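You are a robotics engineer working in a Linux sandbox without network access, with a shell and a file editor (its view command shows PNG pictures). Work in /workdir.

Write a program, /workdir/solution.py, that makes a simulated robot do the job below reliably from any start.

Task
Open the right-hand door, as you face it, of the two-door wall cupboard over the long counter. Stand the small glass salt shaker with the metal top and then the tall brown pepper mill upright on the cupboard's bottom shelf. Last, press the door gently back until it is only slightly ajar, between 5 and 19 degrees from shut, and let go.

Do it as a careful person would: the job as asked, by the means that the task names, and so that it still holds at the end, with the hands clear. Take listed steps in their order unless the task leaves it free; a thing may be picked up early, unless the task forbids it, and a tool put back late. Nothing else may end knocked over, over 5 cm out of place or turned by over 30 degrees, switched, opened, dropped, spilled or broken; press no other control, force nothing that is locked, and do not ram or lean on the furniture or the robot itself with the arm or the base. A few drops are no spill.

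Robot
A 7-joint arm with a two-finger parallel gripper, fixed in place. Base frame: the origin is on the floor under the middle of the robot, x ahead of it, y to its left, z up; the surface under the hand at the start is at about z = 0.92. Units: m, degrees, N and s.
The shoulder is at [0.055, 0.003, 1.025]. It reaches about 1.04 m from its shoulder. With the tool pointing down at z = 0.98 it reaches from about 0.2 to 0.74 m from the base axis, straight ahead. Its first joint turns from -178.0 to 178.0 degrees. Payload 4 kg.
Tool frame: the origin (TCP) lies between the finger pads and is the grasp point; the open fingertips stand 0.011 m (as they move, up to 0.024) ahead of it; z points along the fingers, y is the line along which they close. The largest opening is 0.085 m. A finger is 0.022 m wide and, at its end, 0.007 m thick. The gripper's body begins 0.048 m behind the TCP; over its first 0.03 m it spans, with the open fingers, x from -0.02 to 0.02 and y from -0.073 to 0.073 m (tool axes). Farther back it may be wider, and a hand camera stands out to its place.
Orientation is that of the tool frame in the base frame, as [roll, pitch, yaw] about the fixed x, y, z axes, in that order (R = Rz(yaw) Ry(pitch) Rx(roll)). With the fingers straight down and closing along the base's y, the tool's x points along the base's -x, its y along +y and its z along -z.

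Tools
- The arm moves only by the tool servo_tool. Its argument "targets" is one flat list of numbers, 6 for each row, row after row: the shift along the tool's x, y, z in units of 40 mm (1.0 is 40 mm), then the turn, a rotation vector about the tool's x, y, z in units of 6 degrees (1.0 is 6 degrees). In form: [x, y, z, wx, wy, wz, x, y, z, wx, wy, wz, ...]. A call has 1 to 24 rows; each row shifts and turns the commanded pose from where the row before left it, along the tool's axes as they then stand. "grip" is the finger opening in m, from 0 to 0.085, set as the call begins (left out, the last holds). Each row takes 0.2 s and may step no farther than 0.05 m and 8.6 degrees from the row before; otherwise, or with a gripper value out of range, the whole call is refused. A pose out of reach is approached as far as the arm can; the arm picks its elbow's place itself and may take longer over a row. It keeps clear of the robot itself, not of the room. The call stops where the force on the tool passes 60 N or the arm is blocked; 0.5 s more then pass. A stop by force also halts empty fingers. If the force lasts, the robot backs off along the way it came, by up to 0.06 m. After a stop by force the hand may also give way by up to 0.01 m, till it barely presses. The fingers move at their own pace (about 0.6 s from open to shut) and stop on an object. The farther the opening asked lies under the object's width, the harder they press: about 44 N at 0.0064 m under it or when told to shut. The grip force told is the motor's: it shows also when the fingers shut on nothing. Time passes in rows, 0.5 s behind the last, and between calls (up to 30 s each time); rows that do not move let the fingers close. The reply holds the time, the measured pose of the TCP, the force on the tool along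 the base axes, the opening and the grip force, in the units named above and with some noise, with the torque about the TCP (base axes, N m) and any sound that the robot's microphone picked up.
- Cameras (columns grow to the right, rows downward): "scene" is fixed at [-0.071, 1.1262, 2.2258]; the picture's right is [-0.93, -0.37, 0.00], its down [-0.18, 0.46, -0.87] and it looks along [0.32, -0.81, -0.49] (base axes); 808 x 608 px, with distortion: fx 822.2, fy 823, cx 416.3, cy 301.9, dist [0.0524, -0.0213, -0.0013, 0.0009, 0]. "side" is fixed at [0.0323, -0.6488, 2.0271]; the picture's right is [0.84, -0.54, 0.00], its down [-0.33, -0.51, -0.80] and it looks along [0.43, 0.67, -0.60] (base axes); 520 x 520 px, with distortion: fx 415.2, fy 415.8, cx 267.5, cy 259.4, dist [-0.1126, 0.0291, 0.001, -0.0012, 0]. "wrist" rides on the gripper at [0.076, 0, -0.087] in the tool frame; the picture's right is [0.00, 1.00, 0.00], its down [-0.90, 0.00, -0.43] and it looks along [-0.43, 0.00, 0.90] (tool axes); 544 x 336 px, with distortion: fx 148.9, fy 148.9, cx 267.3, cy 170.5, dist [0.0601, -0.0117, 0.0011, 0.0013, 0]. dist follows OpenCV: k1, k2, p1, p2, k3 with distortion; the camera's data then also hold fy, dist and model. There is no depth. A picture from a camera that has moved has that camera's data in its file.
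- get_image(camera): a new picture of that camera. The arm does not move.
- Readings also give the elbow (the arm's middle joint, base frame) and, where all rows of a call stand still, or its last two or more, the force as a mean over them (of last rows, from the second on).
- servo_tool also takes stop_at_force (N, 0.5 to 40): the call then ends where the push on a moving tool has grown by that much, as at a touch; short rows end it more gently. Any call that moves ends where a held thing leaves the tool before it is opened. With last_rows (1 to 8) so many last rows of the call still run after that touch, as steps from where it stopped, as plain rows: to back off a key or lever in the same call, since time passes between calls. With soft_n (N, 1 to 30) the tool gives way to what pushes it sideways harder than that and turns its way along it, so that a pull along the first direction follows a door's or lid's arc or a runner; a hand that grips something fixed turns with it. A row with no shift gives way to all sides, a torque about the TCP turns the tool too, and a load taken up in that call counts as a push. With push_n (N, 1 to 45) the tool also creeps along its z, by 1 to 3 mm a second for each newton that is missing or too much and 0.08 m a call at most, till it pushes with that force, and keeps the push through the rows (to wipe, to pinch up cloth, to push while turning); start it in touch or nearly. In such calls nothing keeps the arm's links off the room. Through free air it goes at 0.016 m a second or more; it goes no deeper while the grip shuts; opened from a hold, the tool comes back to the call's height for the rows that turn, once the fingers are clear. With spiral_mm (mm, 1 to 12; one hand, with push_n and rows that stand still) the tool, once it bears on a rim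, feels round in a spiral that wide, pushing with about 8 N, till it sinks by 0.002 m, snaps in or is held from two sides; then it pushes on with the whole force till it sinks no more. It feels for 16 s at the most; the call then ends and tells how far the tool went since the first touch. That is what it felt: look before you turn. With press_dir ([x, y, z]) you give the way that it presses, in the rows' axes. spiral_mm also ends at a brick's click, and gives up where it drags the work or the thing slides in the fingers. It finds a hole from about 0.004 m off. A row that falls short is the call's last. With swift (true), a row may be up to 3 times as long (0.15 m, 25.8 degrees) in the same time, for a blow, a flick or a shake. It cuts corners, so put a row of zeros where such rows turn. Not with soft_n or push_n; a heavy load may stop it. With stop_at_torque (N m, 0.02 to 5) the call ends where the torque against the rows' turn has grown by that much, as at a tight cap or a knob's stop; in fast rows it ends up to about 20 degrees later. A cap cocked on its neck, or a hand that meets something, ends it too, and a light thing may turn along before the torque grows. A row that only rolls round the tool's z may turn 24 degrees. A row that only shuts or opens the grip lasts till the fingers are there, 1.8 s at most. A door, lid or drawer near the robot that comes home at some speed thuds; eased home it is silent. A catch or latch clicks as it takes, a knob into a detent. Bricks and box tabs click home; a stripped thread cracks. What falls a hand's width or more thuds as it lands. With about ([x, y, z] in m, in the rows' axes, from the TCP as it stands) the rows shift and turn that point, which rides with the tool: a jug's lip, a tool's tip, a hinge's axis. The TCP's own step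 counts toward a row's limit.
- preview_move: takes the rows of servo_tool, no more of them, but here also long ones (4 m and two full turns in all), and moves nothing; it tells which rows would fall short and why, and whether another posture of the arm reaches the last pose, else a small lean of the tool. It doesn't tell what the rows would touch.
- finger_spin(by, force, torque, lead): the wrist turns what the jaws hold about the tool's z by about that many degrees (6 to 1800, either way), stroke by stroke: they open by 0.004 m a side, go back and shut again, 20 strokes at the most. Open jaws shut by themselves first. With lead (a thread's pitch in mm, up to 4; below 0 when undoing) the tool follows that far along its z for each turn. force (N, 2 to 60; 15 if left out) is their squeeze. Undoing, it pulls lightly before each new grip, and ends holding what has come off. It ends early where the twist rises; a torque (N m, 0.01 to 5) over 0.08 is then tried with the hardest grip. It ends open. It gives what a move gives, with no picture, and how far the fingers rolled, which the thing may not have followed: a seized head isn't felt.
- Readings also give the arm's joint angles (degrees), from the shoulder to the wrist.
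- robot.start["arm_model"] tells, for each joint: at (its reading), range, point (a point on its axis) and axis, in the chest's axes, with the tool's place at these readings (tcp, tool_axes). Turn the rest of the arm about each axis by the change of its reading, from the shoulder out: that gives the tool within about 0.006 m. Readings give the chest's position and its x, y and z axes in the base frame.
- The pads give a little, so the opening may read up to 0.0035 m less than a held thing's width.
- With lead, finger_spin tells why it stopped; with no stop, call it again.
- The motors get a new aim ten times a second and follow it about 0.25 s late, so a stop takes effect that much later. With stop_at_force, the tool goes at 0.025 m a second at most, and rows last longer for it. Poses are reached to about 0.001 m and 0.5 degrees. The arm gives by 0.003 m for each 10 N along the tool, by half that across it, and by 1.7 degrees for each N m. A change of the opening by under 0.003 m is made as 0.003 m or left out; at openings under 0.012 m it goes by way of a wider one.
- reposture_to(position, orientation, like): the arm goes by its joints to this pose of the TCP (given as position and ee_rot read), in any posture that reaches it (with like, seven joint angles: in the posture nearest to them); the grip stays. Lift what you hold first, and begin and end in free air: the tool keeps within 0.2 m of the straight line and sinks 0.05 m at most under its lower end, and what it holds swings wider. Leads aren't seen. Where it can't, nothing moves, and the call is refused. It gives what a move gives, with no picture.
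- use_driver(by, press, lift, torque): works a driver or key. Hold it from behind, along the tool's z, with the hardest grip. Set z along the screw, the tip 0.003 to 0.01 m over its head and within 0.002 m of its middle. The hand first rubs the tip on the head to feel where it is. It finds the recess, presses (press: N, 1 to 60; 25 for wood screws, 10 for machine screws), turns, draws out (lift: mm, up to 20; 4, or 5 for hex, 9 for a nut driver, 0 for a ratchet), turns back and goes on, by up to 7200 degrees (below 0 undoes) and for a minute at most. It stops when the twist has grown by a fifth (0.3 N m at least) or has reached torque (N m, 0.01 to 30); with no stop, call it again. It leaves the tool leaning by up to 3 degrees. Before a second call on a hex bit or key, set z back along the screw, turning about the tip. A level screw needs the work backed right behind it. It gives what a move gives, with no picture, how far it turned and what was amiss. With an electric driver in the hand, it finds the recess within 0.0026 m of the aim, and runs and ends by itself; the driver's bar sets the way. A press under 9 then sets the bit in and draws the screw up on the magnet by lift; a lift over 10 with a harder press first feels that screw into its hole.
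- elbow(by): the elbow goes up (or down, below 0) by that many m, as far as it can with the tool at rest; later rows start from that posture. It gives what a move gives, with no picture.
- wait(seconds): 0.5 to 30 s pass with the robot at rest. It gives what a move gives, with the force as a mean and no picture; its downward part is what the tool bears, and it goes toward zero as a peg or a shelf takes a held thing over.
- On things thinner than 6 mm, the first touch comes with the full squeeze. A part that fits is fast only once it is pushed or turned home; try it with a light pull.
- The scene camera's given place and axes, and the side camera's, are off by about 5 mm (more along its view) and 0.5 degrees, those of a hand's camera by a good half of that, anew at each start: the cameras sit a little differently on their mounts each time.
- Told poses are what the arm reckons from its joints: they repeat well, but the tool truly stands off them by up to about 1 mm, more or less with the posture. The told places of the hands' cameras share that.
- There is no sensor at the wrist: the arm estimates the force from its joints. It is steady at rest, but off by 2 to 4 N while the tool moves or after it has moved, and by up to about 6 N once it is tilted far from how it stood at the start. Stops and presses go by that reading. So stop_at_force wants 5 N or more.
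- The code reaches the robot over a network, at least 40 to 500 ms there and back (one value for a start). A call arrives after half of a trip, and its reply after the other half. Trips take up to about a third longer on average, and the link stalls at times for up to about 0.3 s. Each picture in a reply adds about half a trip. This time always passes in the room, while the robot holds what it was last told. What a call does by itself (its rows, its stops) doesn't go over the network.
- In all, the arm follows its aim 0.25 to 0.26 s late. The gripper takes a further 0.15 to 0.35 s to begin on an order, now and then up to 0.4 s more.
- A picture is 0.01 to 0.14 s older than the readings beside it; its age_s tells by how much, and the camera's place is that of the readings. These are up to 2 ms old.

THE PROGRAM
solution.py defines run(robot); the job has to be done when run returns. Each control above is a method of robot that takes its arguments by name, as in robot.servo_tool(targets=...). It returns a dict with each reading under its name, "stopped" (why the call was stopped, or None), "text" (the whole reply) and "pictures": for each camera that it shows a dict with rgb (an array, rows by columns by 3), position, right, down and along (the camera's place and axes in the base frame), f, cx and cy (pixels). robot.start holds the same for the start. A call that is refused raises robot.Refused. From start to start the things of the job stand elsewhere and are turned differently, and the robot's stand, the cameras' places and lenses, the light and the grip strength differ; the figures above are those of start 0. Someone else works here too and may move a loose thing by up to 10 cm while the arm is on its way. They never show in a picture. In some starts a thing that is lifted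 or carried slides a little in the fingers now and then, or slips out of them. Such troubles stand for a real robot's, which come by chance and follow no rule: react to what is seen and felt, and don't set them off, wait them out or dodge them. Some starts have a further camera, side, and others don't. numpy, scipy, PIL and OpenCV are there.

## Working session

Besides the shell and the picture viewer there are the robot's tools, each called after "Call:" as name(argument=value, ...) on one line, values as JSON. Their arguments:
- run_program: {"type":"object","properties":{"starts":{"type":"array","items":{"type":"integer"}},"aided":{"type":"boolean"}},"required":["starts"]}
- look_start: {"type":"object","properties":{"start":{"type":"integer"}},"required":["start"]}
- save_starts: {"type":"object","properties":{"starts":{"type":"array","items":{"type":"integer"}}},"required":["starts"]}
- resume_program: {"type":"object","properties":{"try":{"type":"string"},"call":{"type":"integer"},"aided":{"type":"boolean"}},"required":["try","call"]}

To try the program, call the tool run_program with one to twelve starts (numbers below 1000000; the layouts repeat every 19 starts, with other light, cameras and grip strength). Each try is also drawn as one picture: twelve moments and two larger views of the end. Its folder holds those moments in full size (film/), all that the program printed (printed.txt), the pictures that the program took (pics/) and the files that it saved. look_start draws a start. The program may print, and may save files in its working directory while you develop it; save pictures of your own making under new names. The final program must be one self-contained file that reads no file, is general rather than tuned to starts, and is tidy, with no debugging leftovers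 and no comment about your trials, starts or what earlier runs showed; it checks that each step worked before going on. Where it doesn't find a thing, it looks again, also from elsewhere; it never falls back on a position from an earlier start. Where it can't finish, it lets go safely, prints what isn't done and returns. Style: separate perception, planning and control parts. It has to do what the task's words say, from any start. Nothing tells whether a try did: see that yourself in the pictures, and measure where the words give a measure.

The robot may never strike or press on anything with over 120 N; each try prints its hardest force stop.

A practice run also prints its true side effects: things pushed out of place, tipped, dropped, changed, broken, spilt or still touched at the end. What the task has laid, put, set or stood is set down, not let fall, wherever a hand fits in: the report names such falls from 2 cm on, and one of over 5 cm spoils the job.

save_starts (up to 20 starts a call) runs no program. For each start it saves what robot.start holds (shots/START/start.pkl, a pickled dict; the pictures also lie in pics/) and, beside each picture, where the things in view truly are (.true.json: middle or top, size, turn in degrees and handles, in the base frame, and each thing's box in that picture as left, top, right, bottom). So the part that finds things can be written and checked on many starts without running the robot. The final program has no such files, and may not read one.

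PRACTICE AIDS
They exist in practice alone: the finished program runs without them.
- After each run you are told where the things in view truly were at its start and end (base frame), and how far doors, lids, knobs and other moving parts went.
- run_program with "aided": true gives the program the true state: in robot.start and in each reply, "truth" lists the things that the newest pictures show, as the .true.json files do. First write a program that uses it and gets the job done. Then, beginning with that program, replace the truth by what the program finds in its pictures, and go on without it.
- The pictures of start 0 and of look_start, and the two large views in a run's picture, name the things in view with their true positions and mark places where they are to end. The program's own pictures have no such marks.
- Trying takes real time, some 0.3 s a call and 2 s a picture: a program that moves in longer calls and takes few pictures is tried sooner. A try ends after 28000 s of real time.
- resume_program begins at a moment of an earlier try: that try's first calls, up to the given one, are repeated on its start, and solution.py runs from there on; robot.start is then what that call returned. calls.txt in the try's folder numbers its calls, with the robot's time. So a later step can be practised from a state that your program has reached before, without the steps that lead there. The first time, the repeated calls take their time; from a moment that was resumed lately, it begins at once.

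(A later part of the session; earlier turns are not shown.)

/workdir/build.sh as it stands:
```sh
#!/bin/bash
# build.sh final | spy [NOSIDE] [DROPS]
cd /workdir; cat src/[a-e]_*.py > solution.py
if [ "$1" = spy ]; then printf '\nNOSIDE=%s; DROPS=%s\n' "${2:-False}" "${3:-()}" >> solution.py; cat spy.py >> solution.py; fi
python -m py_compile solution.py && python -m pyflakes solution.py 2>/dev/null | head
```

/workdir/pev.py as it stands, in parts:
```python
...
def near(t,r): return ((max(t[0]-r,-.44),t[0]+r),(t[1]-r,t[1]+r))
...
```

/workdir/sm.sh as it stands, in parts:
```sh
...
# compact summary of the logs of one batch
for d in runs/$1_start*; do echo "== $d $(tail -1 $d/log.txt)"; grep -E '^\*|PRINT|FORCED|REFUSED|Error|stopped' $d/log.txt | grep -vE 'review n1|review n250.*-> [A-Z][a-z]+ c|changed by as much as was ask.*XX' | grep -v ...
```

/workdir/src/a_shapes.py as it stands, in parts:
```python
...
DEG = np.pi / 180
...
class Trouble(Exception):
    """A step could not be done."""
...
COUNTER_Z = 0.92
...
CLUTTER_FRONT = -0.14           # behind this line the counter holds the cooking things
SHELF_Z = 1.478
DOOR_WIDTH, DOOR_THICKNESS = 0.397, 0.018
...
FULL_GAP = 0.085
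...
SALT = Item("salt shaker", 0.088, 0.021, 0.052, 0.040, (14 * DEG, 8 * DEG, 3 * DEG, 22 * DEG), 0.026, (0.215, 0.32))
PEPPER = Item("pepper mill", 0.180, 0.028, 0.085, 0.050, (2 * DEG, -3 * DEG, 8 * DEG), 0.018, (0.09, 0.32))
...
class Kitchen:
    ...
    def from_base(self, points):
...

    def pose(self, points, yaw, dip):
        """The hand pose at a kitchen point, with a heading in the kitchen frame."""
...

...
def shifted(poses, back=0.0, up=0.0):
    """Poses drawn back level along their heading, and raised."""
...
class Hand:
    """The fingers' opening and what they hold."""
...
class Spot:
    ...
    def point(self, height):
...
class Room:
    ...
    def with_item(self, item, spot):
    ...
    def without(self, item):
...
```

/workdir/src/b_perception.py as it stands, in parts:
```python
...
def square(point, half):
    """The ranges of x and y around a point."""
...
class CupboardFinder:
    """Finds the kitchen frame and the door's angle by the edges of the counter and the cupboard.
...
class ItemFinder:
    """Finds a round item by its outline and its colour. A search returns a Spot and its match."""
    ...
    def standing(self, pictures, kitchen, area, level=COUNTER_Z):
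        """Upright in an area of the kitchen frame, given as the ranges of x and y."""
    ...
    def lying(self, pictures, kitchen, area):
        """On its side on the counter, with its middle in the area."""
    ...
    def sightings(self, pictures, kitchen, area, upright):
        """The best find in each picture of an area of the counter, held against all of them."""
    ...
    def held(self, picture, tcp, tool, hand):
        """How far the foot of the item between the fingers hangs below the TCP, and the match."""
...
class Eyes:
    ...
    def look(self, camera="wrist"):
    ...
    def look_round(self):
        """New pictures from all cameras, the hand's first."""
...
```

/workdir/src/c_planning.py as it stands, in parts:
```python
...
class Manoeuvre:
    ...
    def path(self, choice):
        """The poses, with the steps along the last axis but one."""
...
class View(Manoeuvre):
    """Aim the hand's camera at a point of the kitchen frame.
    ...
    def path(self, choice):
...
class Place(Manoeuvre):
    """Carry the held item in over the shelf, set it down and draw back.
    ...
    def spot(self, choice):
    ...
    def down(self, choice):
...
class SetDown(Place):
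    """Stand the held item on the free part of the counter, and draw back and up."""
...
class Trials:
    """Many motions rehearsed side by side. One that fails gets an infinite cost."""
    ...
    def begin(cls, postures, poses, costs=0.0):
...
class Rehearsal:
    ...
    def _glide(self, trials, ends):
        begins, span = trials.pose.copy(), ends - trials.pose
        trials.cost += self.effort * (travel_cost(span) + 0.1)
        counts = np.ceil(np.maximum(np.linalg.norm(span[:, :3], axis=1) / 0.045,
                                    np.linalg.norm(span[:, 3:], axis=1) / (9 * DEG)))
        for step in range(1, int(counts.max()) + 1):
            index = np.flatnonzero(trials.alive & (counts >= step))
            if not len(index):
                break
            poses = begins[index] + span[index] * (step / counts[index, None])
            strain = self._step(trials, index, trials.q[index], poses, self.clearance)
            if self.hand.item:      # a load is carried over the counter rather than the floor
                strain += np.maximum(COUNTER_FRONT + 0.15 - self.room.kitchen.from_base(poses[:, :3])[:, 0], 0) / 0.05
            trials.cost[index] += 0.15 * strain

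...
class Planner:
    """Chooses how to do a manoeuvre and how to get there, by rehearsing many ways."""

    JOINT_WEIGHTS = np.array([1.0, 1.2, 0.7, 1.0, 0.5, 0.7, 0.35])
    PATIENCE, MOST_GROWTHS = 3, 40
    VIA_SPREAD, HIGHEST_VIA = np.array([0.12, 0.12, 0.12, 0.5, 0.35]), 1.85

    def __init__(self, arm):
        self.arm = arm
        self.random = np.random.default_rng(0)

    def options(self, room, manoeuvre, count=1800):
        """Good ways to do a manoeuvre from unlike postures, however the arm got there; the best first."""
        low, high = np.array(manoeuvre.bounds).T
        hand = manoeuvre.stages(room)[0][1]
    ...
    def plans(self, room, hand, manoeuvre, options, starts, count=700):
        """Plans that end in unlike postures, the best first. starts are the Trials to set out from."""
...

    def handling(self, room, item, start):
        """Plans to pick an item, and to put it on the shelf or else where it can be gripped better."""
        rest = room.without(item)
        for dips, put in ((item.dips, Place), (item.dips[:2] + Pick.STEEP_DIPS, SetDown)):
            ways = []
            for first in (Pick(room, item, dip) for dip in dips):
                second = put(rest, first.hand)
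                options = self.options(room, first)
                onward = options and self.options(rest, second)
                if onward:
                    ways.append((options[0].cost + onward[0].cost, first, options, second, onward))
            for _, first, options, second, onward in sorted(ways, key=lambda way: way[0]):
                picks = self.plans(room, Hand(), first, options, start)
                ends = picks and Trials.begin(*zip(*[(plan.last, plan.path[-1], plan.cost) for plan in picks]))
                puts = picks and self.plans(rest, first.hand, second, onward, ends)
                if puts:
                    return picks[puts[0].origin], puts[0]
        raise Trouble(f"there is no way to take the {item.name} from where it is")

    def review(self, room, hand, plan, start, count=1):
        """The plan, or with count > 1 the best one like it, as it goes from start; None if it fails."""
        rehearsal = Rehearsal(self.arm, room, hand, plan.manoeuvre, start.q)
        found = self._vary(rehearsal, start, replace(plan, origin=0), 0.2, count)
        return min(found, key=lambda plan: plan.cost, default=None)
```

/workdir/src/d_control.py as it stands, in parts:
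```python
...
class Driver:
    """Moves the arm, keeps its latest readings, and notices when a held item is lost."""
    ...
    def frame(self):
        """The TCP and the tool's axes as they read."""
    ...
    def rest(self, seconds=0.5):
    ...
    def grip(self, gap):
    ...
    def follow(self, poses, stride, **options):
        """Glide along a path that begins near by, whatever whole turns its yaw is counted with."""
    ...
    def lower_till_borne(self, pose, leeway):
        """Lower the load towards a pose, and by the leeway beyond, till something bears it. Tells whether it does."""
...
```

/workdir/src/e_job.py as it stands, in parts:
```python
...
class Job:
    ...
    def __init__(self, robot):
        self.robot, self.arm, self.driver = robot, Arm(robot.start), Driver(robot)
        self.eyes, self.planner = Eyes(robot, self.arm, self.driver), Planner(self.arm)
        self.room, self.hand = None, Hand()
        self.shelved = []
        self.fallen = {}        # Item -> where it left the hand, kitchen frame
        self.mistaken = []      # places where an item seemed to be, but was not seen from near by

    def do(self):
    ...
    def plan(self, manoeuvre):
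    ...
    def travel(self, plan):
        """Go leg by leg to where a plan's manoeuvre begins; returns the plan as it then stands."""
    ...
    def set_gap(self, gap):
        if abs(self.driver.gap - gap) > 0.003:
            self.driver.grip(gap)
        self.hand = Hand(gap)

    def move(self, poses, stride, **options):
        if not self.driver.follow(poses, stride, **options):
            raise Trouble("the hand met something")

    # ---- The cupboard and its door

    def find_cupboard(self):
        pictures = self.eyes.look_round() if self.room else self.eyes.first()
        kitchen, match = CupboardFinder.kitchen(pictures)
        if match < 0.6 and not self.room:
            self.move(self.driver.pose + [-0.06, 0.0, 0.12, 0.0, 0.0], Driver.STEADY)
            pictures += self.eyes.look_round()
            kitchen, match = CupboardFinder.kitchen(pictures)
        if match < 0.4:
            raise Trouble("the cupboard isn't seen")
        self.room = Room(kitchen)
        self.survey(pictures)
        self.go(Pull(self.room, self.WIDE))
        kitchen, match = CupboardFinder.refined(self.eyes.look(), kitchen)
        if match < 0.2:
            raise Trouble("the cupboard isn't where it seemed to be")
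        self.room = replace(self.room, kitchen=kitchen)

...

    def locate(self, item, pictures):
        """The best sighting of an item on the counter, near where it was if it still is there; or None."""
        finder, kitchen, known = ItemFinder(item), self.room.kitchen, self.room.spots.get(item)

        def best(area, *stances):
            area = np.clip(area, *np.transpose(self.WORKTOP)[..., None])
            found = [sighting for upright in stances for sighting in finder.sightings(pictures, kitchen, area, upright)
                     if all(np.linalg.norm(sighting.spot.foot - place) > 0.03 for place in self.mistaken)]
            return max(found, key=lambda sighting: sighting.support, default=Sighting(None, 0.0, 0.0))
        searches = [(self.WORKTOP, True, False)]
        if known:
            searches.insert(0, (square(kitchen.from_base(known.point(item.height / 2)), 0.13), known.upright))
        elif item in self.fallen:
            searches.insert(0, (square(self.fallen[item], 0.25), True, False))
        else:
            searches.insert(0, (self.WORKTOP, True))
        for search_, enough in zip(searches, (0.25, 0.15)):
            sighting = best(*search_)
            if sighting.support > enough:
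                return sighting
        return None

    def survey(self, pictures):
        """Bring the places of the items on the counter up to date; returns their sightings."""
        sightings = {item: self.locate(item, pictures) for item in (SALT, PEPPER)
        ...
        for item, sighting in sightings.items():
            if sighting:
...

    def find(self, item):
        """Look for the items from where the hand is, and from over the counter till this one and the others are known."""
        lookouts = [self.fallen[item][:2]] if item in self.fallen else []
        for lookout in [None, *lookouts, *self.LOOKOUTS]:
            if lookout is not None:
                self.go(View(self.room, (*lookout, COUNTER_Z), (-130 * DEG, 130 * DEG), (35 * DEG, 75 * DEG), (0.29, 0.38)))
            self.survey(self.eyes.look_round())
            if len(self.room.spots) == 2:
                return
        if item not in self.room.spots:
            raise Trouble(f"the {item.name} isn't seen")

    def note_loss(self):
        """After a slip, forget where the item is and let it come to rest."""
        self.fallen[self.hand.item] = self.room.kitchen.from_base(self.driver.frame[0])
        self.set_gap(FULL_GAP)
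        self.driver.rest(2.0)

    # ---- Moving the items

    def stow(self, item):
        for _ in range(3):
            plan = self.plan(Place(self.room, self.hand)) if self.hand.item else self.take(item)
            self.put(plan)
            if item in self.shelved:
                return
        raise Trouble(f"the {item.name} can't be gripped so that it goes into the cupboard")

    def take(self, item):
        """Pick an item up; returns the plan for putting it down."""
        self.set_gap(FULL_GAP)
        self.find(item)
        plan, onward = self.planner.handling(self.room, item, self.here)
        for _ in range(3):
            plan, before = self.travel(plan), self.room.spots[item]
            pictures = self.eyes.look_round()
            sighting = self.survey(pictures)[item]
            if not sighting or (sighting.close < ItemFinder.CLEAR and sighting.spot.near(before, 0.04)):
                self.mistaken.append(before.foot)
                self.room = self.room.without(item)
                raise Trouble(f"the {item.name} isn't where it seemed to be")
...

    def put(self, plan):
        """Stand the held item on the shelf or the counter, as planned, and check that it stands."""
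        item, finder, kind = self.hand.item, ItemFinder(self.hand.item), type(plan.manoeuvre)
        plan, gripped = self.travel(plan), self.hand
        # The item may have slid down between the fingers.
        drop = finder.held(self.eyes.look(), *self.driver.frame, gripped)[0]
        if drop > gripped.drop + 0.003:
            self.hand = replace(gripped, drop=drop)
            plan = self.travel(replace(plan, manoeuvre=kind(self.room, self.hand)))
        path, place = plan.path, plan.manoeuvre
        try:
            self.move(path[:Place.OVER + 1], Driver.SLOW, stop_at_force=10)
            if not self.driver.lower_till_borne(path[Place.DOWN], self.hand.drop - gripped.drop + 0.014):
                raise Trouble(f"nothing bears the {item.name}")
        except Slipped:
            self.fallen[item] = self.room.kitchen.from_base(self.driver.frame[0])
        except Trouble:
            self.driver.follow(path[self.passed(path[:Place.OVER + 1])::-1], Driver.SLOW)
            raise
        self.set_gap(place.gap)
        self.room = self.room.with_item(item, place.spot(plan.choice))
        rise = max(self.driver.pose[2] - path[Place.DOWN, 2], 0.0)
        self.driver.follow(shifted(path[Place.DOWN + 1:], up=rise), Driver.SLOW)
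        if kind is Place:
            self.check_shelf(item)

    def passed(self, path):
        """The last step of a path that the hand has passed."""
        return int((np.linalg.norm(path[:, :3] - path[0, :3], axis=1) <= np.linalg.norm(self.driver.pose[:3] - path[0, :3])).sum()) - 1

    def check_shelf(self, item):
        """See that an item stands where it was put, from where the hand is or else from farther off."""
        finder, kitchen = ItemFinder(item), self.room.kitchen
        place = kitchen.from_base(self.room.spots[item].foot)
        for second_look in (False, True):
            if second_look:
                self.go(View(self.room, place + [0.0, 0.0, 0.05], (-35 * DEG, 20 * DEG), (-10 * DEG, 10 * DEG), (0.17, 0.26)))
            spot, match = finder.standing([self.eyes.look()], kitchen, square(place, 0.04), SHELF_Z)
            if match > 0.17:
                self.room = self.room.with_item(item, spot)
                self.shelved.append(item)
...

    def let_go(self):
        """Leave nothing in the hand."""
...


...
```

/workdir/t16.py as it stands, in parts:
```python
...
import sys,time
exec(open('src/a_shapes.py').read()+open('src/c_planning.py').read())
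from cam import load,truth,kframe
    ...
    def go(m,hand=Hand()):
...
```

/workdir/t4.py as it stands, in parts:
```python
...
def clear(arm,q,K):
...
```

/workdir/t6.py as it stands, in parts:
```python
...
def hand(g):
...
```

```bash
cd /workdir && cat > sub.py <<'E'
def sub(f,pairs):
    s=open(f).read()
    for a,b in pairs:
        assert s.count(a)==1,(f,a,s.count(a))
        s=s.replace(a,b)
    open(f,'w').write(s)
def between(f,a,b,new):
    s=open(f).read(); i=s.index(a); j=s.index(b,i) if b else len(s)
    open(f,'w').write(s[:i]+new+s[j:])
E
python - <<'E'
from sub import *
between('src/c_planning.py','    def handling(self','    def review(','''    def _ways(self, room, item, dips, put):
        """Pairs of a pick and a put that the arm can do, each with its options and after its least cost."""
        ways = []
        for first in (Pick(room, item, dip) for dip in dips):
            second = put(room.without(item), first.hand)
            options = self.options(room, first)
            onward = options and self.options(room.without(item), second)
            if onward:
                ways.append((options[0].cost + onward[0].cost, first, options, second, onward))
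        return sorted(ways, key=lambda way: way[0])

    def handling(self, room, item, start):
        """Plans to pick an item, and to put it on the shelf or else where it can be gripped better."""
        best, best_cost = None, np.inf
        for dips, put, bother in ((item.dips, Place, 0.0), (item.dips[:2] + Pick.STEEP_DIPS, SetDown, self.REGRIP_COST)):
            for least, first, options, second, onward in self._ways(room, item, dips, put):
                if best_cost < least + bother + self.FAIR_TRAVEL:
                    break
                picks = self.plans(room, Hand(), first, options, start)
                ends = picks and Trials.begin(*zip(*[(plan.last, plan.path[-1], plan.cost) for plan in picks]))
                puts = picks and self.plans(room.without(item), first.hand, second, onward, ends)
                if puts and puts[0].cost + bother < best_cost:
                    best, best_cost = (picks[puts[0].origin], puts[0]), puts[0].cost + bother
            if best_cost < self.REGRIP_COST + self.FAIR_TRAVEL:
                break
        if not best:
            raise Trouble(f"there is no way to take the {item.name} from where it is")
        return best

''')
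sub('src/c_planning.py',[
("    PATIENCE, MOST_GROWTHS = 3, 40\n","    PATIENCE, MOST_GROWTHS = 3, 40\n    FAIR_TRAVEL, REGRIP_COST = 8.0, 7.0\n"),
('''            if self.hand.item:      # a load''','''            strain += np.maximum(-poses[:, 0], 0) / 0.03        # the hand keeps in front of the robot
            if self.hand.item:      # a load'''),
])
between('src/e_job.py','    def locate(self','    def survey(','''    def locate(self, item, pictures):
        """The most credible sighting of an item on the counter, or None. One that got lost may be lying."""
        finder, kitchen = ItemFinder(item), self.room.kitchen
        last = self.room.spots[item].point(item.height / 2) if item in self.room.spots else self.lost.get(item)
        areas = [self.WORKTOP]
        if last is not None:
            areas.append(np.clip(square(kitchen.from_base(last), 0.13), *np.transpose(self.WORKTOP)[..., None]))

        def credit(sighting):
            middle = sighting.spot.point(item.height / 2)
            strayed = 0.0 if last is None else np.clip(np.linalg.norm((middle - last)[:2]) - 0.03, 0, 0.24)
            doubts = sum(np.linalg.norm(middle - place) < 0.04 for place in self.doubted[item])
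            return sighting.support - 0.5 * strayed - 0.15 * doubts - 0.12 * (kitchen.from_base(middle)[0] > CLUTTER_FRONT)
        found = [sighting for upright in ((True, False) if item in self.lost else (True,)) for area in areas
                 for sighting in finder.sightings(pictures, kitchen, area, upright)]
        return max((sighting for sighting in found if credit(sighting) > 0.13), key=credit, default=None)

''')
E
sed -n '/def survey/,$p' src/e_job.py | grep -n -E "fallen|mistaken"
```

```text
12:        lookouts = [self.fallen[item][:2]] if item in self.fallen else []
24:        self.fallen[self.hand.item] = self.room.kitchen.from_base(self.driver.frame[0])
48:                self.mistaken.append(before.foot)
86:        self.fallen.pop(item, None)
104:            self.fallen[item] = self.room.kitchen.from_base(self.driver.frame[0])
132:        self.fallen.setdefault(item, place)
```

```bash
cd /workdir && python - <<'E'
from sub import *
f='src/e_job.py'
sub(f,[
('''        self.fallen = {}        # Item -> where it left the hand, kitchen frame
        self.mistaken = []      # places where an item seemed to be, but was not seen from near by
''','''        self.lost = {}                          # Item -> where it was last known to be
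        self.doubted = {SALT: [], PEPPER: []}   # places where it seemed to be, but was not seen from near by
'''),
('''        pictures = self.eyes.look_round() if self.room else self.eyes.first()
        kitchen, match = CupboardFinder.kitchen(pictures)
        if match < 0.6 and not self.room:
            self.move(self.driver.pose + [-0.06, 0.0, 0.12, 0.0, 0.0], Driver.STEADY)
            pictures += self.eyes.look_round()
            kitchen, match = CupboardFinder.kitchen(pictures)
''','''        pictures = self.eyes.look_round() if self.room else self.eyes.first()
        kitchen, match = CupboardFinder.kitchen(pictures)
        if match < 0.6 and not self.room:
            self.move(self.driver.pose + [-0.06, 0.0, 0.12, 0.0, 0.0], Driver.STEADY)
            earlier, pictures = pictures, self.eyes.look_round()
            kitchen, match = CupboardFinder.kitchen(earlier + pictures)
'''),
('''            doubts = sum(np.linalg.norm(middle - place) < 0.04 for place in self.doubted[item])
            return sighting.support - 0.5 * strayed - 0.15 * doubts - 0.12 * (kitchen.from_base(middle)[0] > CLUTTER_FRONT)
''','''            return sighting.support - 0.5 * strayed - 0.12 * (kitchen.from_base(middle)[0] > CLUTTER_FRONT)
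'''),
('''        return max((sighting for sighting in found if credit(sighting) > 0.13), key=credit, default=None)

''','''        return max((sighting for sighting in found if credit(sighting) > 0.13), default=None,
                   key=lambda sighting: credit(sighting) - 0.2 * self.doubts(item, sighting.spot))

    def doubts(self, item, spot):
        return sum(np.linalg.norm(spot.point(item.height / 2) - place) < 0.04 for place in self.doubted[item])

    def doubt(self, item):
        """Give up an item's place, since a closer look doesn't bear it out."""
        self.lost[item] = self.room.spots[item].point(item.height / 2)
        self.doubted[item].append(self.lost[item])
        self.room = self.room.without(item)

'''),
])
between(f,'    def find(self, item)','    def put(self','''    def find(self, item):
        """Look from where the hand is, and then from over the counter till both items' places are known."""
        lookouts = [None, *self.LOOKOUTS]
        if item in self.lost:
            lookouts.insert(1, np.clip(self.room.kitchen.from_base(self.lost[item])[:2], (-0.35, -0.3), (-0.2, 0.6)))
        for lookout in lookouts:
            if lookout is not None:
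                view = View(self.room, (*lookout, COUNTER_Z), (-130 * DEG, 130 * DEG), (35 * DEG, 75 * DEG), (0.29, 0.38))
                if not self.planner.options(self.room, view):
                    continue
                self.go(view)
            self.survey(self.eyes.look_round())
            if len(self.room.spots) == 2 and not self.doubts(item, self.room.spots[item]):
                return
        if item not in self.room.spots:
            raise Trouble(f"the {item.name} isn't seen")

    def note_loss(self):
        """After a slip, note where it happened and let the item come to rest."""
        self.lost[self.hand.item] = self.driver.frame[0]
        self.set_gap(FULL_GAP)
        self.driver.rest(2.0)

    # ---- Moving the items

    def stow(self, item):
        for _ in range(3):
            self.put(self.plan_to_put() if self.hand.item else self.take(item))
            if item in self.shelved:
                return
        raise Trouble(f"the {item.name} can't be gripped so that it goes into the cupboard")

    def plan_to_put(self):
        """A plan that takes the held item to the shelf, or else back to the counter for a better grip."""
        try:
            return self.plan(Place(self.room, self.hand))
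        except Trouble:
            return self.plan(SetDown(self.room, self.hand))

    def take(self, item):
        """Pick an item up; returns the plan for putting it down."""
        self.set_gap(FULL_GAP)
        self.find(item)
        for _ in range(3):
            plan, onward = self.planner.handling(self.room, item, self.here)
            plan, before = self.travel(plan), self.room.spots[item]
            pictures = self.eyes.look_round()
            sighting = self.survey(pictures)[item]
            if not sighting or (sighting.close < ItemFinder.CLEAR and sighting.spot.near(before, 0.04)):
                self.doubt(item)
                raise Trouble(f"the {item.name} isn't where it seemed to be")
            if sighting.spot.near(before, 0.03):
                dip = plan.manoeuvre.hand.dip
                plan = self.travel(replace(plan, manoeuvre=Pick(self.room, item, dip)))
                self.lift(self.grip_item(item, dip, plan.choice, pictures[0]))
                return onward
        raise Trouble(f"the {item.name} doesn't stay where it is")

    def grip_item(self, item, dip, choice, from_above):
        """Go down to an item, look once more and grip it; returns the path for lifting it."""
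        pick, before, finder = Pick(self.room, item, dip), self.room.spots[item], ItemFinder(item)
        path, find, kitchen = pick.path(choice), finder.standing if before.upright else finder.lying, self.room.kitchen
        self.set_gap(pick.gap)
        try:
            self.move(path[:Pick.NEAR + 1], Driver.STEADY)
            close = self.eyes.look()
            spot, match = find([close], kitchen, square(kitchen.from_base(before.point(item.height / 2)), 0.03))
            if match < finder.CLEAR or not spot.near(before, 0.025):
                raise Trouble(f"the {item.name} is no longer in front of the hand")
            spot = find([close, from_above], kitchen, square(kitchen.from_base(spot.point(item.height / 2)), 0.006))[0]
            self.room = self.room.with_item(item, spot)
            pick = Pick(self.room, item, dip)
            path = pick.path(np.clip(choice, *np.transpose(pick.bounds)))
            self.move(path[Pick.NEAR:Pick.GRIP + 1], Driver.SLOW, stop_at_force=10)
            self.driver.grip(0.0)
            if not item.grip_width - 0.009 < self.driver.gap < item.grip_width + 0.004:
                self.driver.grip(pick.gap)
                raise Trouble(f"the fingers missed the {item.name}")
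        except Trouble:
            self.retrace(path[:Pick.NEAR + 1])
            self.doubt(item)
            raise
        self.room, self.hand, self.driver.loaded = self.room.without(item), pick.hand, True
        self.lost.pop(item, None)
        self.doubted[item].clear()
        return path[Pick.GRIP + 1:]

    def lift(self, path):
        try:
            self.move(path, Driver.STEADY)
        except Slipped:
            self.note_loss()
            self.driver.follow(path[-1], Driver.STEADY)
            raise

''')
between(f,'    def put(self','    def let_go','''    def put(self, plan):
        """Stand the held item on the shelf or the counter, as planned, and check that it stands."""
        item, finder, kind = self.hand.item, ItemFinder(self.hand.item), type(plan.manoeuvre)
        plan, gripped = self.travel(plan), self.hand
        # The item may have slid down between the fingers.
        drop = finder.held(self.eyes.look(), *self.driver.frame, gripped)[0]
        if drop > gripped.drop + 0.003:
            self.hand = replace(gripped, drop=drop)
            plan = self.travel(replace(plan, manoeuvre=kind(self.room, self.hand)))
        path, place = plan.path, plan.manoeuvre
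        try:
            self.move(path[:Place.OVER + 1], Driver.SLOW, stop_at_force=10)
            if not self.driver.lower_till_borne(path[Place.DOWN], self.hand.drop - gripped.drop + 0.014):
                raise Trouble(f"nothing bears the {item.name}")
        except Slipped:
            self.note_loss(place.gap)
            self.retrace(path[:Place.OVER + 1])
            if kind is SetDown or self.room.kitchen.from_base(self.lost[item])[0] < DOOR_THICKNESS:
                raise
            return self.check_shelf(item, self.lost[item])
        except Trouble:
            self.retrace(path[:Place.OVER + 1])
            raise
        self.set_gap(place.gap)
        rise = max(self.driver.pose[2] - path[Place.DOWN, 2], 0.0)
        self.driver.follow(shifted(path[Place.DOWN + 1:], up=rise), Driver.SLOW)
        if kind is Place:
            self.check_shelf(item, place.spot(plan.choice).foot)
        else:
            self.room = self.room.with_item(item, place.spot(plan.choice))

    def check_shelf(self, item, near):
        """See that an item stands on the shelf near a point, from where the hand is or else from farther off."""
        finder, kitchen = ItemFinder(item), self.room.kitchen
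        x, y, _ = kitchen.from_base(near)
        for second_look in (False, True):
            if second_look:
                self.go(View(self.room, (x, y, SHELF_Z + 0.05), (-35 * DEG, 20 * DEG), (-10 * DEG, 10 * DEG), (0.17, 0.26)))
            spot, match = finder.standing([self.eyes.look()], kitchen, square((x, y), 0.04), SHELF_Z)
            if match > 0.17:
                self.room = self.room.with_item(item, spot)
                self.shelved.append(item)
                return
        self.lost[item] = near
        raise Trouble(f"the {item.name} isn't seen standing on the shelf")

''')
sub(f,[
('''    def note_loss(self):
        """After a slip, note where it happened and let the item come to rest."""
        self.lost[self.hand.item] = self.driver.frame[0]
        self.set_gap(FULL_GAP)
''','''    def note_loss(self, gap=FULL_GAP):
        """After a slip, note where it happened and let the item come to rest."""
        self.lost[self.hand.item] = self.driver.frame[0]
        self.set_gap(gap)
'''),
('''    # ---- The cupboard and its door
''','''    def retrace(self, path):
        """Go back to a path's beginning from as far along it as the hand has come."""
        passed = np.linalg.norm(path[:, :3] - path[0, :3], axis=1) <= np.linalg.norm(self.driver.pose[:3] - path[0, :3])
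        self.driver.follow(path[passed][::-1], Driver.SLOW)

    # ---- The cupboard and its door
'''),
])
E
./build.sh spy False "(1,3)"; (LIE=1 python t16.py 0 1 2 4 5 6 7 8 9 1040 1041 1042 1043 1044 > o1.txt 2>&1 &) ; (LIE=1 python t16.py 10 11 12 13 14 15 16 17 18 1045 1046 1047 1048 1049 > o2.txt 2>&1 &); sleep 1; echo
```

```text
(no output)
```

Call:
run_program(starts=[66,68,69,70,71,72], aided=true)

```text
start 66: the program ran to its end; ended at 149 s after 56 calls; force stops 0; side effects: salt tipped; picture: runs/013_start66/film.png
truly, at the start (base frame, m): right pantry cupboard door middle [0.677, -0.349, 1.818], turned to 0.0 degrees (shut 0.0, open 108.0); salt shaker middle [0.261, -0.421, 0.964], turned -141.0 degrees; pepper mill middle [0.395, -0.614, 1.01], turned -150.0 degrees; pepper top middle [0.572, 0.028, 0.944], turned -90.0 degrees; hollowed pepper middle [0.615, 0.135, 0.964], turned -90.0 degrees; kitchen scale tare button middle [0.541, -0.263, 0.939], slid to -0.0 (shut 0.0, open 0.002); hollowed pepper middle [0.68, 0.035, 0.961], turned -53.0 degrees; kitchen scale middle [0.625, -0.205, 0.929], turned -88.0 degrees; top prep unit drawer middle [0.559, 0.007, 0.786], slid to 0.0 (shut 0.0, open 0.595); serving spoon middle [0.66, -0.072, 0.931], turned 2.0 degrees; baking sheet middle [0.728, 0.132, 0.932], turned -90.0 degrees; hollowed pepper middle [0.76, 0.14, 0.963], turned -16.0 degrees
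truly, at the end (base frame, m): right pantry cupboard door middle [0.474, -0.502, 1.818], turned to 79.2 degrees (shut 0.0, open 108.0); salt shaker middle [0.315, -0.382, 0.939], turned -118.0 degrees; bottom pantry cupboard shelf top [0.84, -0.15, 1.478], turned -90.0 degrees; pepper mill middle [0.395, -0.614, 1.01], turned -150.0 degrees; kitchen scale tare button middle [0.541, -0.263, 0.939], slid to -0.0 (shut 0.0, open 0.002); stoneware mixing bowl middle [0.64, -0.45, 0.977], turned -90.0 degrees; kitchen scale middle [0.625, -0.205, 0.929], turned -88.0 degrees; trivet middle [0.6, -0.7, 0.929], turned -82.0 degrees
truly, parts that move: right pantry cupboard door turns from 0 (shut) to 108 (open) degrees: 0 at the start, 0 to 79.3 on the way, 79.2 at the end; kitchen scale tare button slides from 0 (shut) to 2 (open) mm: -0 at the start, -0 to -0 on the way, -0 at the end; top prep unit drawer slides from 0 (shut) to 595 (open) mm: 0 at the start, 0 to 0 on the way, 0 at the end; left pantry cupboard door turns from 0 (shut) to 108 (open) degrees: 0 at the start, 0 to 0 on the way, 0 at the end
Trouble: the item slipped out of the fingers.
Trouble: there is no way to take the salt shaker from where it is.
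Trouble: there is no way to take the salt shaker from where it is.
Trouble: there is no way to take the salt shaker from where it is.
Trouble: there is no way to take the salt shaker from where it is.
Trouble: there is no way to take the salt shaker from where it is.
Trouble: there is no way to take the salt shaker from where it is.
Trouble: there is no way to take the salt shaker from where it is.
Stopped, as there is no way to take the salt shaker from where it is. Not done: stand the salt shaker on the shelf; stand the pepper mill on the shelf; press the door back till it is ajar.

start 68: the program ran to its end; ended at 325 s after 120 calls; force stops 0; side effects: mill was dropped, not set down; salt was dropped, not set down; picture: runs/013_start68/film.png
truly, at the start (base frame, m): right pantry cupboard door middle [0.627, 0.001, 1.818], turned to 0.0 degrees (shut 0.0, open 108.0); salt shaker middle [0.339, 0.338, 0.964], turned -89.0 degrees; pepper mill middle [0.36, 0.129, 1.01], turned 163.0 degrees; kitchen scale tare button middle [0.491, 0.087, 0.939], slid to -0.0 (shut 0.0, open 0.002); kitchen scale middle [0.575, 0.145, 0.929], turned -88.0 degrees; stoneware mixing bowl middle [0.59, -0.1, 0.977], turned -90.0 degrees; serving spoon middle [0.61, 0.278, 0.931], turned 2.0 degrees; pepper top middle [0.522, 0.378, 0.944], turned -90.0 degrees; hollowed pepper middle [0.63, 0.385, 0.961], turned -53.0 degrees; lid middle [0.868, 0.095, 1.014], turned -86.0 degrees; lid middle [0.88, 0.155, 1.014], turned -98.0 degrees; lid middle [0.86, -0.065, 1.051], turned -98.0 degrees; lid middle [0.88, 0.03, 1.014], turned -74.0 degrees; lid middle [0.865, 0.25, 1.201], turned -80.0 degrees; spice jar middle [0.868, 0.095, 0.97], turned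 -86.0 degrees; olive oil bottle middle [0.865, 0.25, 1.064], turned -80.0 degrees
truly, at the end (base frame, m): right pantry cupboard door middle [0.59, -0.001, 1.818], turned to 10.5 degrees (shut 0.0, open 108.0); pepper mill middle [0.727, -0.045, 1.568], turned -82.0 degrees
truly, parts that move: right pantry cupboard door turns from 0 (shut) to 108 (open) degrees: 0 at the start, 0 to 101.2 on the way, 10.5 at the end; kitchen scale tare button slides from 0 (shut) to 2 (open) mm: -0 at the start, -0 to -0 on the way, -0 at the end; left pantry cupboard door turns from 0 (shut) to 108 (open) degrees: 0 at the start, 0 to 0 on the way, 0 at the end; second prep unit drawer slides from 0 (shut) to 595 (open) mm: 0 at the start, 0 to 0 on the way, 0 at the end; oven dial turns from 0 (shut) to 260 (open) degrees: 0 at the start, 0 to 0 on the way, 0 at the end; dial turns from 0 (shut) to 355 (open) degrees: 0 at the start, 0 to 0 on the way, 0 at the end
Trouble: forced drop.
Trouble: forced drop.
Done: both are on the shelf and the door is ajar.

start 69: the program ran to its end; ended at 169 s after 60 calls; force stops 0; side effects: salt was dropped, not set down; salt shaker was let fall 15 cm into its place; picture: runs/013_start69/film.png
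truly, at the start (base frame, m): right pantry cupboard door middle [0.727, 0.301, 1.818], turned to 0.0 degrees (shut 0.0, open 108.0); salt shaker middle [0.34, 0.475, 0.964], turned -1.0 degrees; pepper mill middle [0.516, 0.249, 1.01], turned 160.0 degrees; trivet middle [0.65, -0.05, 0.929], turned -82.0 degrees; stoneware mixing bowl middle [0.69, 0.2, 0.977], turned -90.0 degrees; measuring jug middle [0.65, -0.25, 0.992], turned -104.0 degrees
truly, at the end (base frame, m): right pantry cupboard door middle [0.521, 0.073, 1.818], turned to 100.6 degrees (shut 0.0, open 108.0); salt shaker middle [0.382, 0.467, 0.964], turned -4.0 degrees; pepper mill middle [0.516, 0.249, 1.01], turned 160.0 degrees; kitchen scale tare button middle [0.591, 0.387, 0.939], slid to -0.0 (shut 0.0, open 0.002); kitchen scale middle [0.675, 0.445, 0.929], turned -88.0 degrees; pepper top middle [0.622, 0.678, 0.944], turned -90.0 degrees; serving spoon middle [0.71, 0.578, 0.931], turned 2.0 degrees; hollowed pepper middle [0.73, 0.685, 0.961], turned -53.0 degrees; stoneware mixing bowl middle [0.69, 0.2, 0.977], turned -90.0 degrees; hollowed pepper middle [0.665, 0.785, 0.964], turned -90.0 degrees
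truly, parts that move: right pantry cupboard door turns from 0 (shut) to 108 (open) degrees: 0 at the start, 0 to 100.6 on the way, 100.6 at the end; dial turns from 0 (shut) to 355 (open) degrees: 0 at the start, 0 to 0 on the way, 0 at the end; left pantry cupboard door turns from 0 (shut) to 108 (open) degrees: 0 at the start, 0 to 0 on the way, 0 at the end; kitchen scale tare button slides from 0 (shut) to 2 (open) mm: -0 at the start, -0 to -0 on the way, -0 at the end; top prep unit drawer slides from 0 (shut) to 595 (open) mm: 0 at the start, 0 to 0 on the way, 0 at the end
Trouble: forced drop.
Trouble: there is no way to take the salt shaker from where it is.
Trouble: there is no way to take the salt shaker from where it is.
Trouble: there is no way to take the salt shaker from where it is.
Trouble: there is no way to take the salt shaker from where it is.
Trouble: there is no way to take the salt shaker from where it is.
Trouble: there is no way to take the salt shaker from where it is.
Trouble: there is no way to take the salt shaker from where it is.
Stopped, as there is no way to take the salt shaker from where it is. Not done: stand the salt shaker on the shelf; stand the pepper mill on the shelf; press the door back till it is ajar.

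start 70: the program ran to its end; ended at 1045 s after 335 calls; force stops 0; side effects: mill tipped; mill on the floor; mill was dropped, not set down; salt was dropped, not set down; picture: runs/013_start70/film.png
truly, at the start (base frame, m): right pantry cupboard door middle [0.655, 0.302, 1.818], turned to 0.0 degrees (shut 0.0, open 108.0); salt shaker middle [0.56, 0.074, 0.964], turned -63.0 degrees; pepper mill middle [0.397, -0.028, 1.01], turned -140.0 degrees; kitchen scale tare button middle [0.498, 0.267, 0.939], slid to -0.0 (shut 0.0, open 0.002); stoneware mixing bowl middle [0.7, 0.205, 0.977], turned -45.0 degrees
truly, at the end (base frame, m): right pantry cupboard door middle [0.637, 0.027, 1.818], turned to 87.6 degrees (shut 0.0, open 108.0); bottom pantry cupboard shelf top [0.629, 0.559, 1.478], turned -45.0 degrees; pepper mill middle [0.152, -0.221, 0.025], turned 134.0 degrees
truly, parts that move: right pantry cupboard door turns from 0 (shut) to 108 (open) degrees: 0 at the start, 0 to 87.6 on the way, 87.6 at the end; kitchen scale tare button slides from 0 (shut) to 2 (open) mm: -0 at the start, -0 to -0 on the way, -0 at the end; left pantry cupboard door turns from 0 (shut) to 108 (open) degrees: 0 at the start, 0 to 0 on the way, 0 at the end; dial turns from 0 (shut) to 355 (open) degrees: 0 at the start, 0 to 0 on the way, 0 at the end
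Trouble: the item slipped out of the fingers.
Trouble: forced drop.
Trouble: the salt shaker isn't where it seemed to be.
Trouble: the salt shaker isn't where it seemed to be.
Trouble: the salt shaker doesn't stay where it is.
Trouble: the salt shaker doesn't stay where it is.
Trouble: the salt shaker is no longer in front of the hand.
Trouble: forced drop.
Trouble: the pepper mill isn't seen.
Trouble: the pepper mill isn't seen.
Trouble: the pepper mill isn't seen.
Trouble: the pepper mill isn't seen.
Trouble: the pepper mill isn't seen.
Trouble: the pepper mill isn't seen.
Trouble: the pepper mill isn't seen.
Stopped, as the pepper mill isn't seen. Not done: stand the pepper mill on the shelf; press the door back till it is ajar.

start 71: the program ran to its end; ended at 181 s after 61 calls; force stops 0; side effects: salt tipped; salt was dropped, not set down; salt shaker was let fall 17 cm into its place; picture: runs/013_start71/film.png
truly, at the start (base frame, m): right pantry cupboard door middle [0.627, 0.001, 1.818], turned to 0.0 degrees (shut 0.0, open 108.0); salt shaker middle [0.223, -0.01, 0.964], turned 97.0 degrees; pepper mill middle [0.265, -0.131, 1.01], turned 5.0 degrees; kitchen scale tare button middle [0.491, 0.087, 0.939], slid to -0.0 (shut 0.0, open 0.002); stoneware mixing bowl middle [0.59, -0.1, 0.977], turned -90.0 degrees; kitchen scale middle [0.575, 0.145, 0.929], turned -88.0 degrees; trivet middle [0.55, -0.35, 0.929], turned -82.0 degrees; serving spoon middle [0.61, 0.278, 0.931], turned 2.0 degrees; pepper top middle [0.522, 0.378, 0.944], turned -90.0 degrees
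truly, at the end (base frame, m): right pantry cupboard door middle [0.42, -0.221, 1.818], turned to 99.0 degrees (shut 0.0, open 108.0); salt shaker middle [0.279, 0.072, 0.939], turned -2.0 degrees; pepper mill middle [0.265, -0.131, 1.01], turned 5.0 degrees; kitchen scale tare button middle [0.491, 0.087, 0.939], slid to -0.0 (shut 0.0, open 0.002); stoneware mixing bowl middle [0.59, -0.1, 0.977], turned -90.0 degrees; kitchen scale middle [0.575, 0.145, 0.929], turned -88.0 degrees
truly, parts that move: right pantry cupboard door turns from 0 (shut) to 108 (open) degrees: 0 at the start, 0 to 99 on the way, 99 at the end; kitchen scale tare button slides from 0 (shut) to 2 (open) mm: -0 at the start, -0 to -0 on the way, -0 at the end; dial turns from 0 (shut) to 355 (open) degrees: 0 at the start, 0 to 0 on the way, 0 at the end; left pantry cupboard door turns from 0 (shut) to 108 (open) degrees: 0 at the start, 0 to 0 on the way, 0 at the end
Trouble: forced drop.
Trouble: there is no way to take the salt shaker from where it is.
Trouble: there is no way to take the salt shaker from where it is.
Trouble: there is no way to take the salt shaker from where it is.
Trouble: there is no way to take the salt shaker from where it is.
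Trouble: there is no way to take the salt shaker from where it is.
Trouble: there is no way to take the salt shaker from where it is.
Trouble: there is no way to take the salt shaker from where it is.
Stopped, as there is no way to take the salt shaker from where it is. Not done: stand the salt shaker on the shelf; stand the pepper mill on the shelf; press the door back till it is ajar.

start 72: the program ran to its end; ended at 315 s after 118 calls; force stops 0; side effects: salt was dropped, not set down; mill was dropped, not set down; picture: runs/013_start72/film.png
truly, at the start (base frame, m): right pantry cupboard door middle [0.677, 0.051, 1.818], turned to 0.0 degrees (shut 0.0, open 108.0); salt shaker middle [0.327, 0.204, 0.964], turned 171.0 degrees; pepper mill middle [0.323, -0.091, 1.01], turned -108.0 degrees; kitchen scale tare button middle [0.541, 0.137, 0.939], slid to -0.0 (shut 0.0, open 0.002); stoneware mixing bowl middle [0.64, -0.05, 0.977], turned -90.0 degrees; kitchen scale middle [0.625, 0.195, 0.929], turned -88.0 degrees; serving spoon middle [0.66, 0.328, 0.931], turned 2.0 degrees; pepper top middle [0.572, 0.428, 0.944], turned -90.0 degrees; trivet middle [0.6, -0.3, 0.929], turned -82.0 degrees; hollowed pepper middle [0.68, 0.435, 0.961], turned -53.0 degrees; lid middle [0.918, 0.092, 1.014], turned -86.0 degrees; dial middle [0.775, -0.23, 0.968], turned to 0.0 degrees (shut 0.0, open 355.0); lid middle [0.91, -0.068, 1.051], turned -98.0 degrees
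truly, at the end (base frame, m): right pantry cupboard door middle [0.636, 0.048, 1.818], turned to 11.8 degrees (shut 0.0, open 108.0); salt shaker middle [0.776, 0.149, 1.522], turned -143.0 degrees; pepper mill middle [0.769, 0.035, 1.568], turned 174.0 degrees
truly, parts that move: right pantry cupboard door turns from 0 (shut) to 108 (open) degrees: 0 at the start, 0 to 99.7 on the way, 11.8 at the end; kitchen scale tare button slides from 0 (shut) to 2 (open) mm: -0 at the start, -0 to -0 on the way, -0 at the end; dial turns from 0 (shut) to 355 (open) degrees: 0 at the start, 0 to 0 on the way, 0 at the end; top prep unit drawer slides from 0 (shut) to 595 (open) mm: 0 at the start, 0 to 0 on the way, 0 at the end; left pantry cupboard door turns from 0 (shut) to 108 (open) degrees: 0 at the start, 0 to 0 on the way, 0 at the end; second prep unit drawer slides from 0 (shut) to 595 (open) mm: 0 at the start, 0 to 0 on the way, 0 at the end
Trouble: forced drop.
Trouble: forced drop.
Done: both are on the shelf and the door is ajar.
```

```bash
cd /workdir && cat o1.txt o2.txt | cut -c1-250 | grep -E "FAIL|[0-9]{3}s" | sed -E 's/^([0-9]+) Pul[^|]*\|/\1 /' ; cat o1.txt o2.txt | wc -l; for n in 66 69 71; do echo == $n; grep -E '^\* (locate|handling)|PRINT|FORCED|left the' runs/013_start$n/log.txt | sed -E 's/np\.float64//g' | cut -c1-170 | sed -n '5,13p'; done
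```

```text
2 99|h18|Pic 4.8 L2 8s|Pla 3.7 L1 8s|d3|h177|Pic 5.7 L3 164s|Set 7.2 L2 164s|d35|Pic 2.9 L4 7s|Pla 2.9 L1 7s|d-3|Pre 1.9 L4 29s|Vie 0.7 L1 3s
5 100|h167|Pic 10.0 L5 62s|Pla 5.8 L2 62s|d3|h179|Pic 14.5 L5 129s|Pla 10.6 L3 129s|d8|Pre 2.7 L4 8s|Vie 0.4 L1 1s
1042 98|h-60|FAIL there is no way to take the salt shaker from where it is|base [-0.62  0.15] yaw 0 [[-0.38, 0.43], [-0.37, 0.28]]
16 100|h170|FAIL there is no way to take the salt shaker from where it is|base [-0.57  0.05] yaw -0 [[-0.26, -0.03], [-0.38, -0.09]]
18 89|h121|FAIL there is no way to take the salt shaker from where it is|base [-0.72  0.4 ] yaw 45 [[-0.41, -0.01], [-0.31, 0.09]]
28
== 66
* handling dip 3 Pick c1.0 L1 E0 [0.124 0.114 0.128 0.475 0.   ] | Place c4.0 L1 E0 [0.084 0.306 0.062 0.   ] 8.0s
* locate sup0.65 close0.58 salt [ 0.263 -0.42   0.964] up true ([0.261, -0.421, 0.964], 0) 2.0s
* locate sup1.48 close0.74 pepp [ 0.404 -0.617  1.01 ] up true ([0.395, -0.614, 1.01], 0) 1.4s
  32 servo t79 lift r16  [0.37, -0.4196, 1.1829] F [-0.6, 0.4, -0.9] g 0.0 32.8 [ 46 -58  98 100 -38  47 103] stopped in row 16: the held thing left the tool; the command
PRINT Trouble: the item slipped out of the fingers.
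* locate sup0.56 close0.47 salt [ 0.587 -0.462  0.938] lie-95 true ([0.315, -0.382, 0.939], 93) 18.7s
* locate sup1.02 close0.20 pepp [ 0.406 -0.622  1.01 ] up true ([0.395, -0.614, 1.01], 0) 1.3s
PRINT Trouble: there is no way to take the salt shaker from where it is.
* locate sup0.58 close0.51 salt [ 0.593 -0.485  0.938] lie-81 true ([0.315, -0.382, 0.939], 93) 12.5s
== 69
* handling dip 3 Pick c2.9 L3 E0 [0.056 0.075 0.133 0.669 0.   ] | Place c7.9 L1 E0 [0.061 0.215 0.303 0.   ] 9.8s
* locate sup0.64 close0.61 salt [0.341 0.477 0.964] up true ([0.34, 0.475, 0.964], 0) 0.9s
* locate sup1.63 close0.90 pepp [0.518 0.25  1.01 ] up true ([0.516, 0.249, 1.01], 0) 1.4s
FORCED DROP
PRINT Trouble: forced drop.
* locate sup0.51 close0.50 salt [0.586 0.407 0.938] lie100 true ([0.382, 0.467, 0.964], 0) 8.1s
* locate sup1.42 close0.75 pepp [0.517 0.25  1.01 ] up true ([0.516, 0.249, 1.01], 0) 1.2s
PRINT Trouble: there is no way to take the salt shaker from where it is.
* locate sup0.53 close0.51 salt [0.586 0.407 0.938] lie101 true ([0.382, 0.467, 0.964], 0) 18.5s
== 71
* handling dip 22 Pick c7.4 L1 E0 [0.992 0.    0.117 0.572 0.   ] | Place c12.7 L1 E0 [0.061 0.314 0.137 0.02 ] 5.7s
* locate sup0.65 close0.52 salt [ 0.221 -0.009  0.964] up true ([0.223, -0.01, 0.964], 0) 1.0s
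* locate sup1.07 close0.51 pepp [ 0.268 -0.129  1.01 ] up true ([0.265, -0.131, 1.01], 0) 1.1s
FORCED DROP
PRINT Trouble: forced drop.
* locate sup0.45 close0.56 salt [ 0.49  -0.382  0.938] lie-69 true ([0.279, 0.072, 0.939], 93) 12.1s
* locate sup0.95 close0.90 pepp [ 0.266 -0.131  1.01 ] up true ([0.265, -0.131, 1.01], 0) 2.2s
PRINT Trouble: there is no way to take the salt shaker from where it is.
* locate sup0.44 close0.57 salt [ 0.49  -0.382  0.938] lie-69 true ([0.279, 0.072, 0.939], 93) 11.7s
```

```bash
cd /workdir && grep -E '^\* (locate.*salt|handling|lying|standing)|PRINT|FORCED|left the|pic wrist' runs/013_start70/log.txt | sed -E 's/np\.float64//g; s/ [0-9.]+s$//' | cut -c1-110 | sed -n '7,62p' | grep -v handling; grep -h "left the" runs/01[0-3]*/log.txt | cut -c1-70
```

```text
  27 pic wrist stow/take
* locate sup0.84 close0.47 salt [0.56  0.075 0.964] up true ([0.56, 0.074, 0.964], 0)
  32 pic wrist stow/take/grip_item
* standing m0.68 salt [0.56  0.074 0.964] up true ([0.56, 0.074, 0.964], 0)
* standing m0.58 salt [0.56  0.074 0.964] up true ([0.56, 0.074, 0.964], 0)
  35 servo t95 lift r14  [0.5608, 0.074, 1.0451] F [2.4, 1.0, -2.5] g 0.0044 2.2 [ -56  100 -121   91   45   6
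PRINT Trouble: the item slipped out of the fingers.
  39 pic wrist stow/take/find
* locate sup0.63 close0.03 salt [0.581 0.066 0.964] up true ([0.561, 0.077, 0.964], 0)
  43 pic wrist stow/take
* locate sup0.82 close0.43 salt [0.56  0.078 0.964] up true ([0.561, 0.077, 0.964], 0)
  48 pic wrist stow/take/grip_item
* standing m0.67 salt [0.56  0.078 0.964] up true ([0.561, 0.077, 0.964], 0)
* standing m0.55 salt [0.56  0.078 0.964] up true ([0.561, 0.077, 0.964], 0)
FORCED DROP
PRINT Trouble: forced drop.
  55 pic wrist stow/take/find
* locate sup0.75 close0.46 salt [0.546 0.048 0.964] up true ([0.547, 0.047, 0.964], 0)
  60 pic wrist stow/take
* locate sup0.73 close0.39 salt [0.543 0.039 0.964] up true ([0.547, 0.047, 0.964], 0)
PRINT Trouble: the salt shaker isn't where it seemed to be.
  63 pic wrist stow/take/find
* locate sup0.74 close0.40 salt [0.542 0.042 0.964] up true ([0.547, 0.047, 0.964], 0)
  67 pic wrist stow/take/find
* locate sup0.88 close0.53 salt [0.548 0.05  0.964] up true ([0.547, 0.047, 0.964], 0)
  71 pic wrist stow/take/find
* locate sup0.92 close0.59 salt [0.547 0.05  0.964] up true ([0.547, 0.047, 0.964], 0)
  75 pic wrist stow/take/find
* locate sup0.77 close0.56 salt [0.546 0.072 0.938] lie89 true ([0.547, 0.047, 0.964], 0)
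  82 pic wrist stow/take
* locate sup1.00 close0.67 salt [0.544 0.044 0.964] up true ([0.547, 0.047, 0.964], 0)
  87 pic wrist stow/take
* locate sup0.72 close0.39 salt [0.544 0.042 0.964] up true ([0.547, 0.047, 0.964], 0)
PRINT Trouble: the salt shaker isn't where it seemed to be.
  90 pic wrist stow/take/find
* locate sup0.42 close0.35 salt [0.575 0.029 0.938] lie145 true ([0.547, 0.047, 0.964], 0)
  96 pic wrist stow/take
* locate sup0.99 close0.63 salt [0.549 0.045 0.964] up true ([0.547, 0.047, 0.964], 0)
  101 pic wrist stow/take
* locate sup0.47 close0.36 salt [0.575 0.029 0.938] lie146 true ([0.547, 0.047, 0.964], 0)
  111 pic wrist stow/take
* locate sup0.95 close0.61 salt [0.549 0.045 0.964] up true ([0.547, 0.047, 0.964], 0)
PRINT Trouble: the salt shaker doesn't stay where it is.
  114 pic wrist stow/take/find
* locate sup0.94 close0.62 salt [0.549 0.045 0.964] up true ([0.547, 0.047, 0.964], 0)
  119 pic wrist stow/take/find
* locate sup0.59 close0.46 salt [0.569 0.064 0.938] lie-144 true ([0.547, 0.047, 0.964], 0)
  125 pic wrist stow/take
  34 servo t87 grip_item r15  [0.3615, 0.2026, 1.091] F [1.9, 2.4, 1.1
  52 servo t130 grip_item r14  [0.3966, 0.2686, 1.1391] F [0.5, 0.3, 1
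  32 servo t79 lift r16  [0.37, -0.4196, 1.1829] F [-0.6, 0.4, -0.9] g
  35 servo t95 lift r14  [0.5608, 0.074, 1.0451] F [2.4, 1.0, -2.5] g 
```

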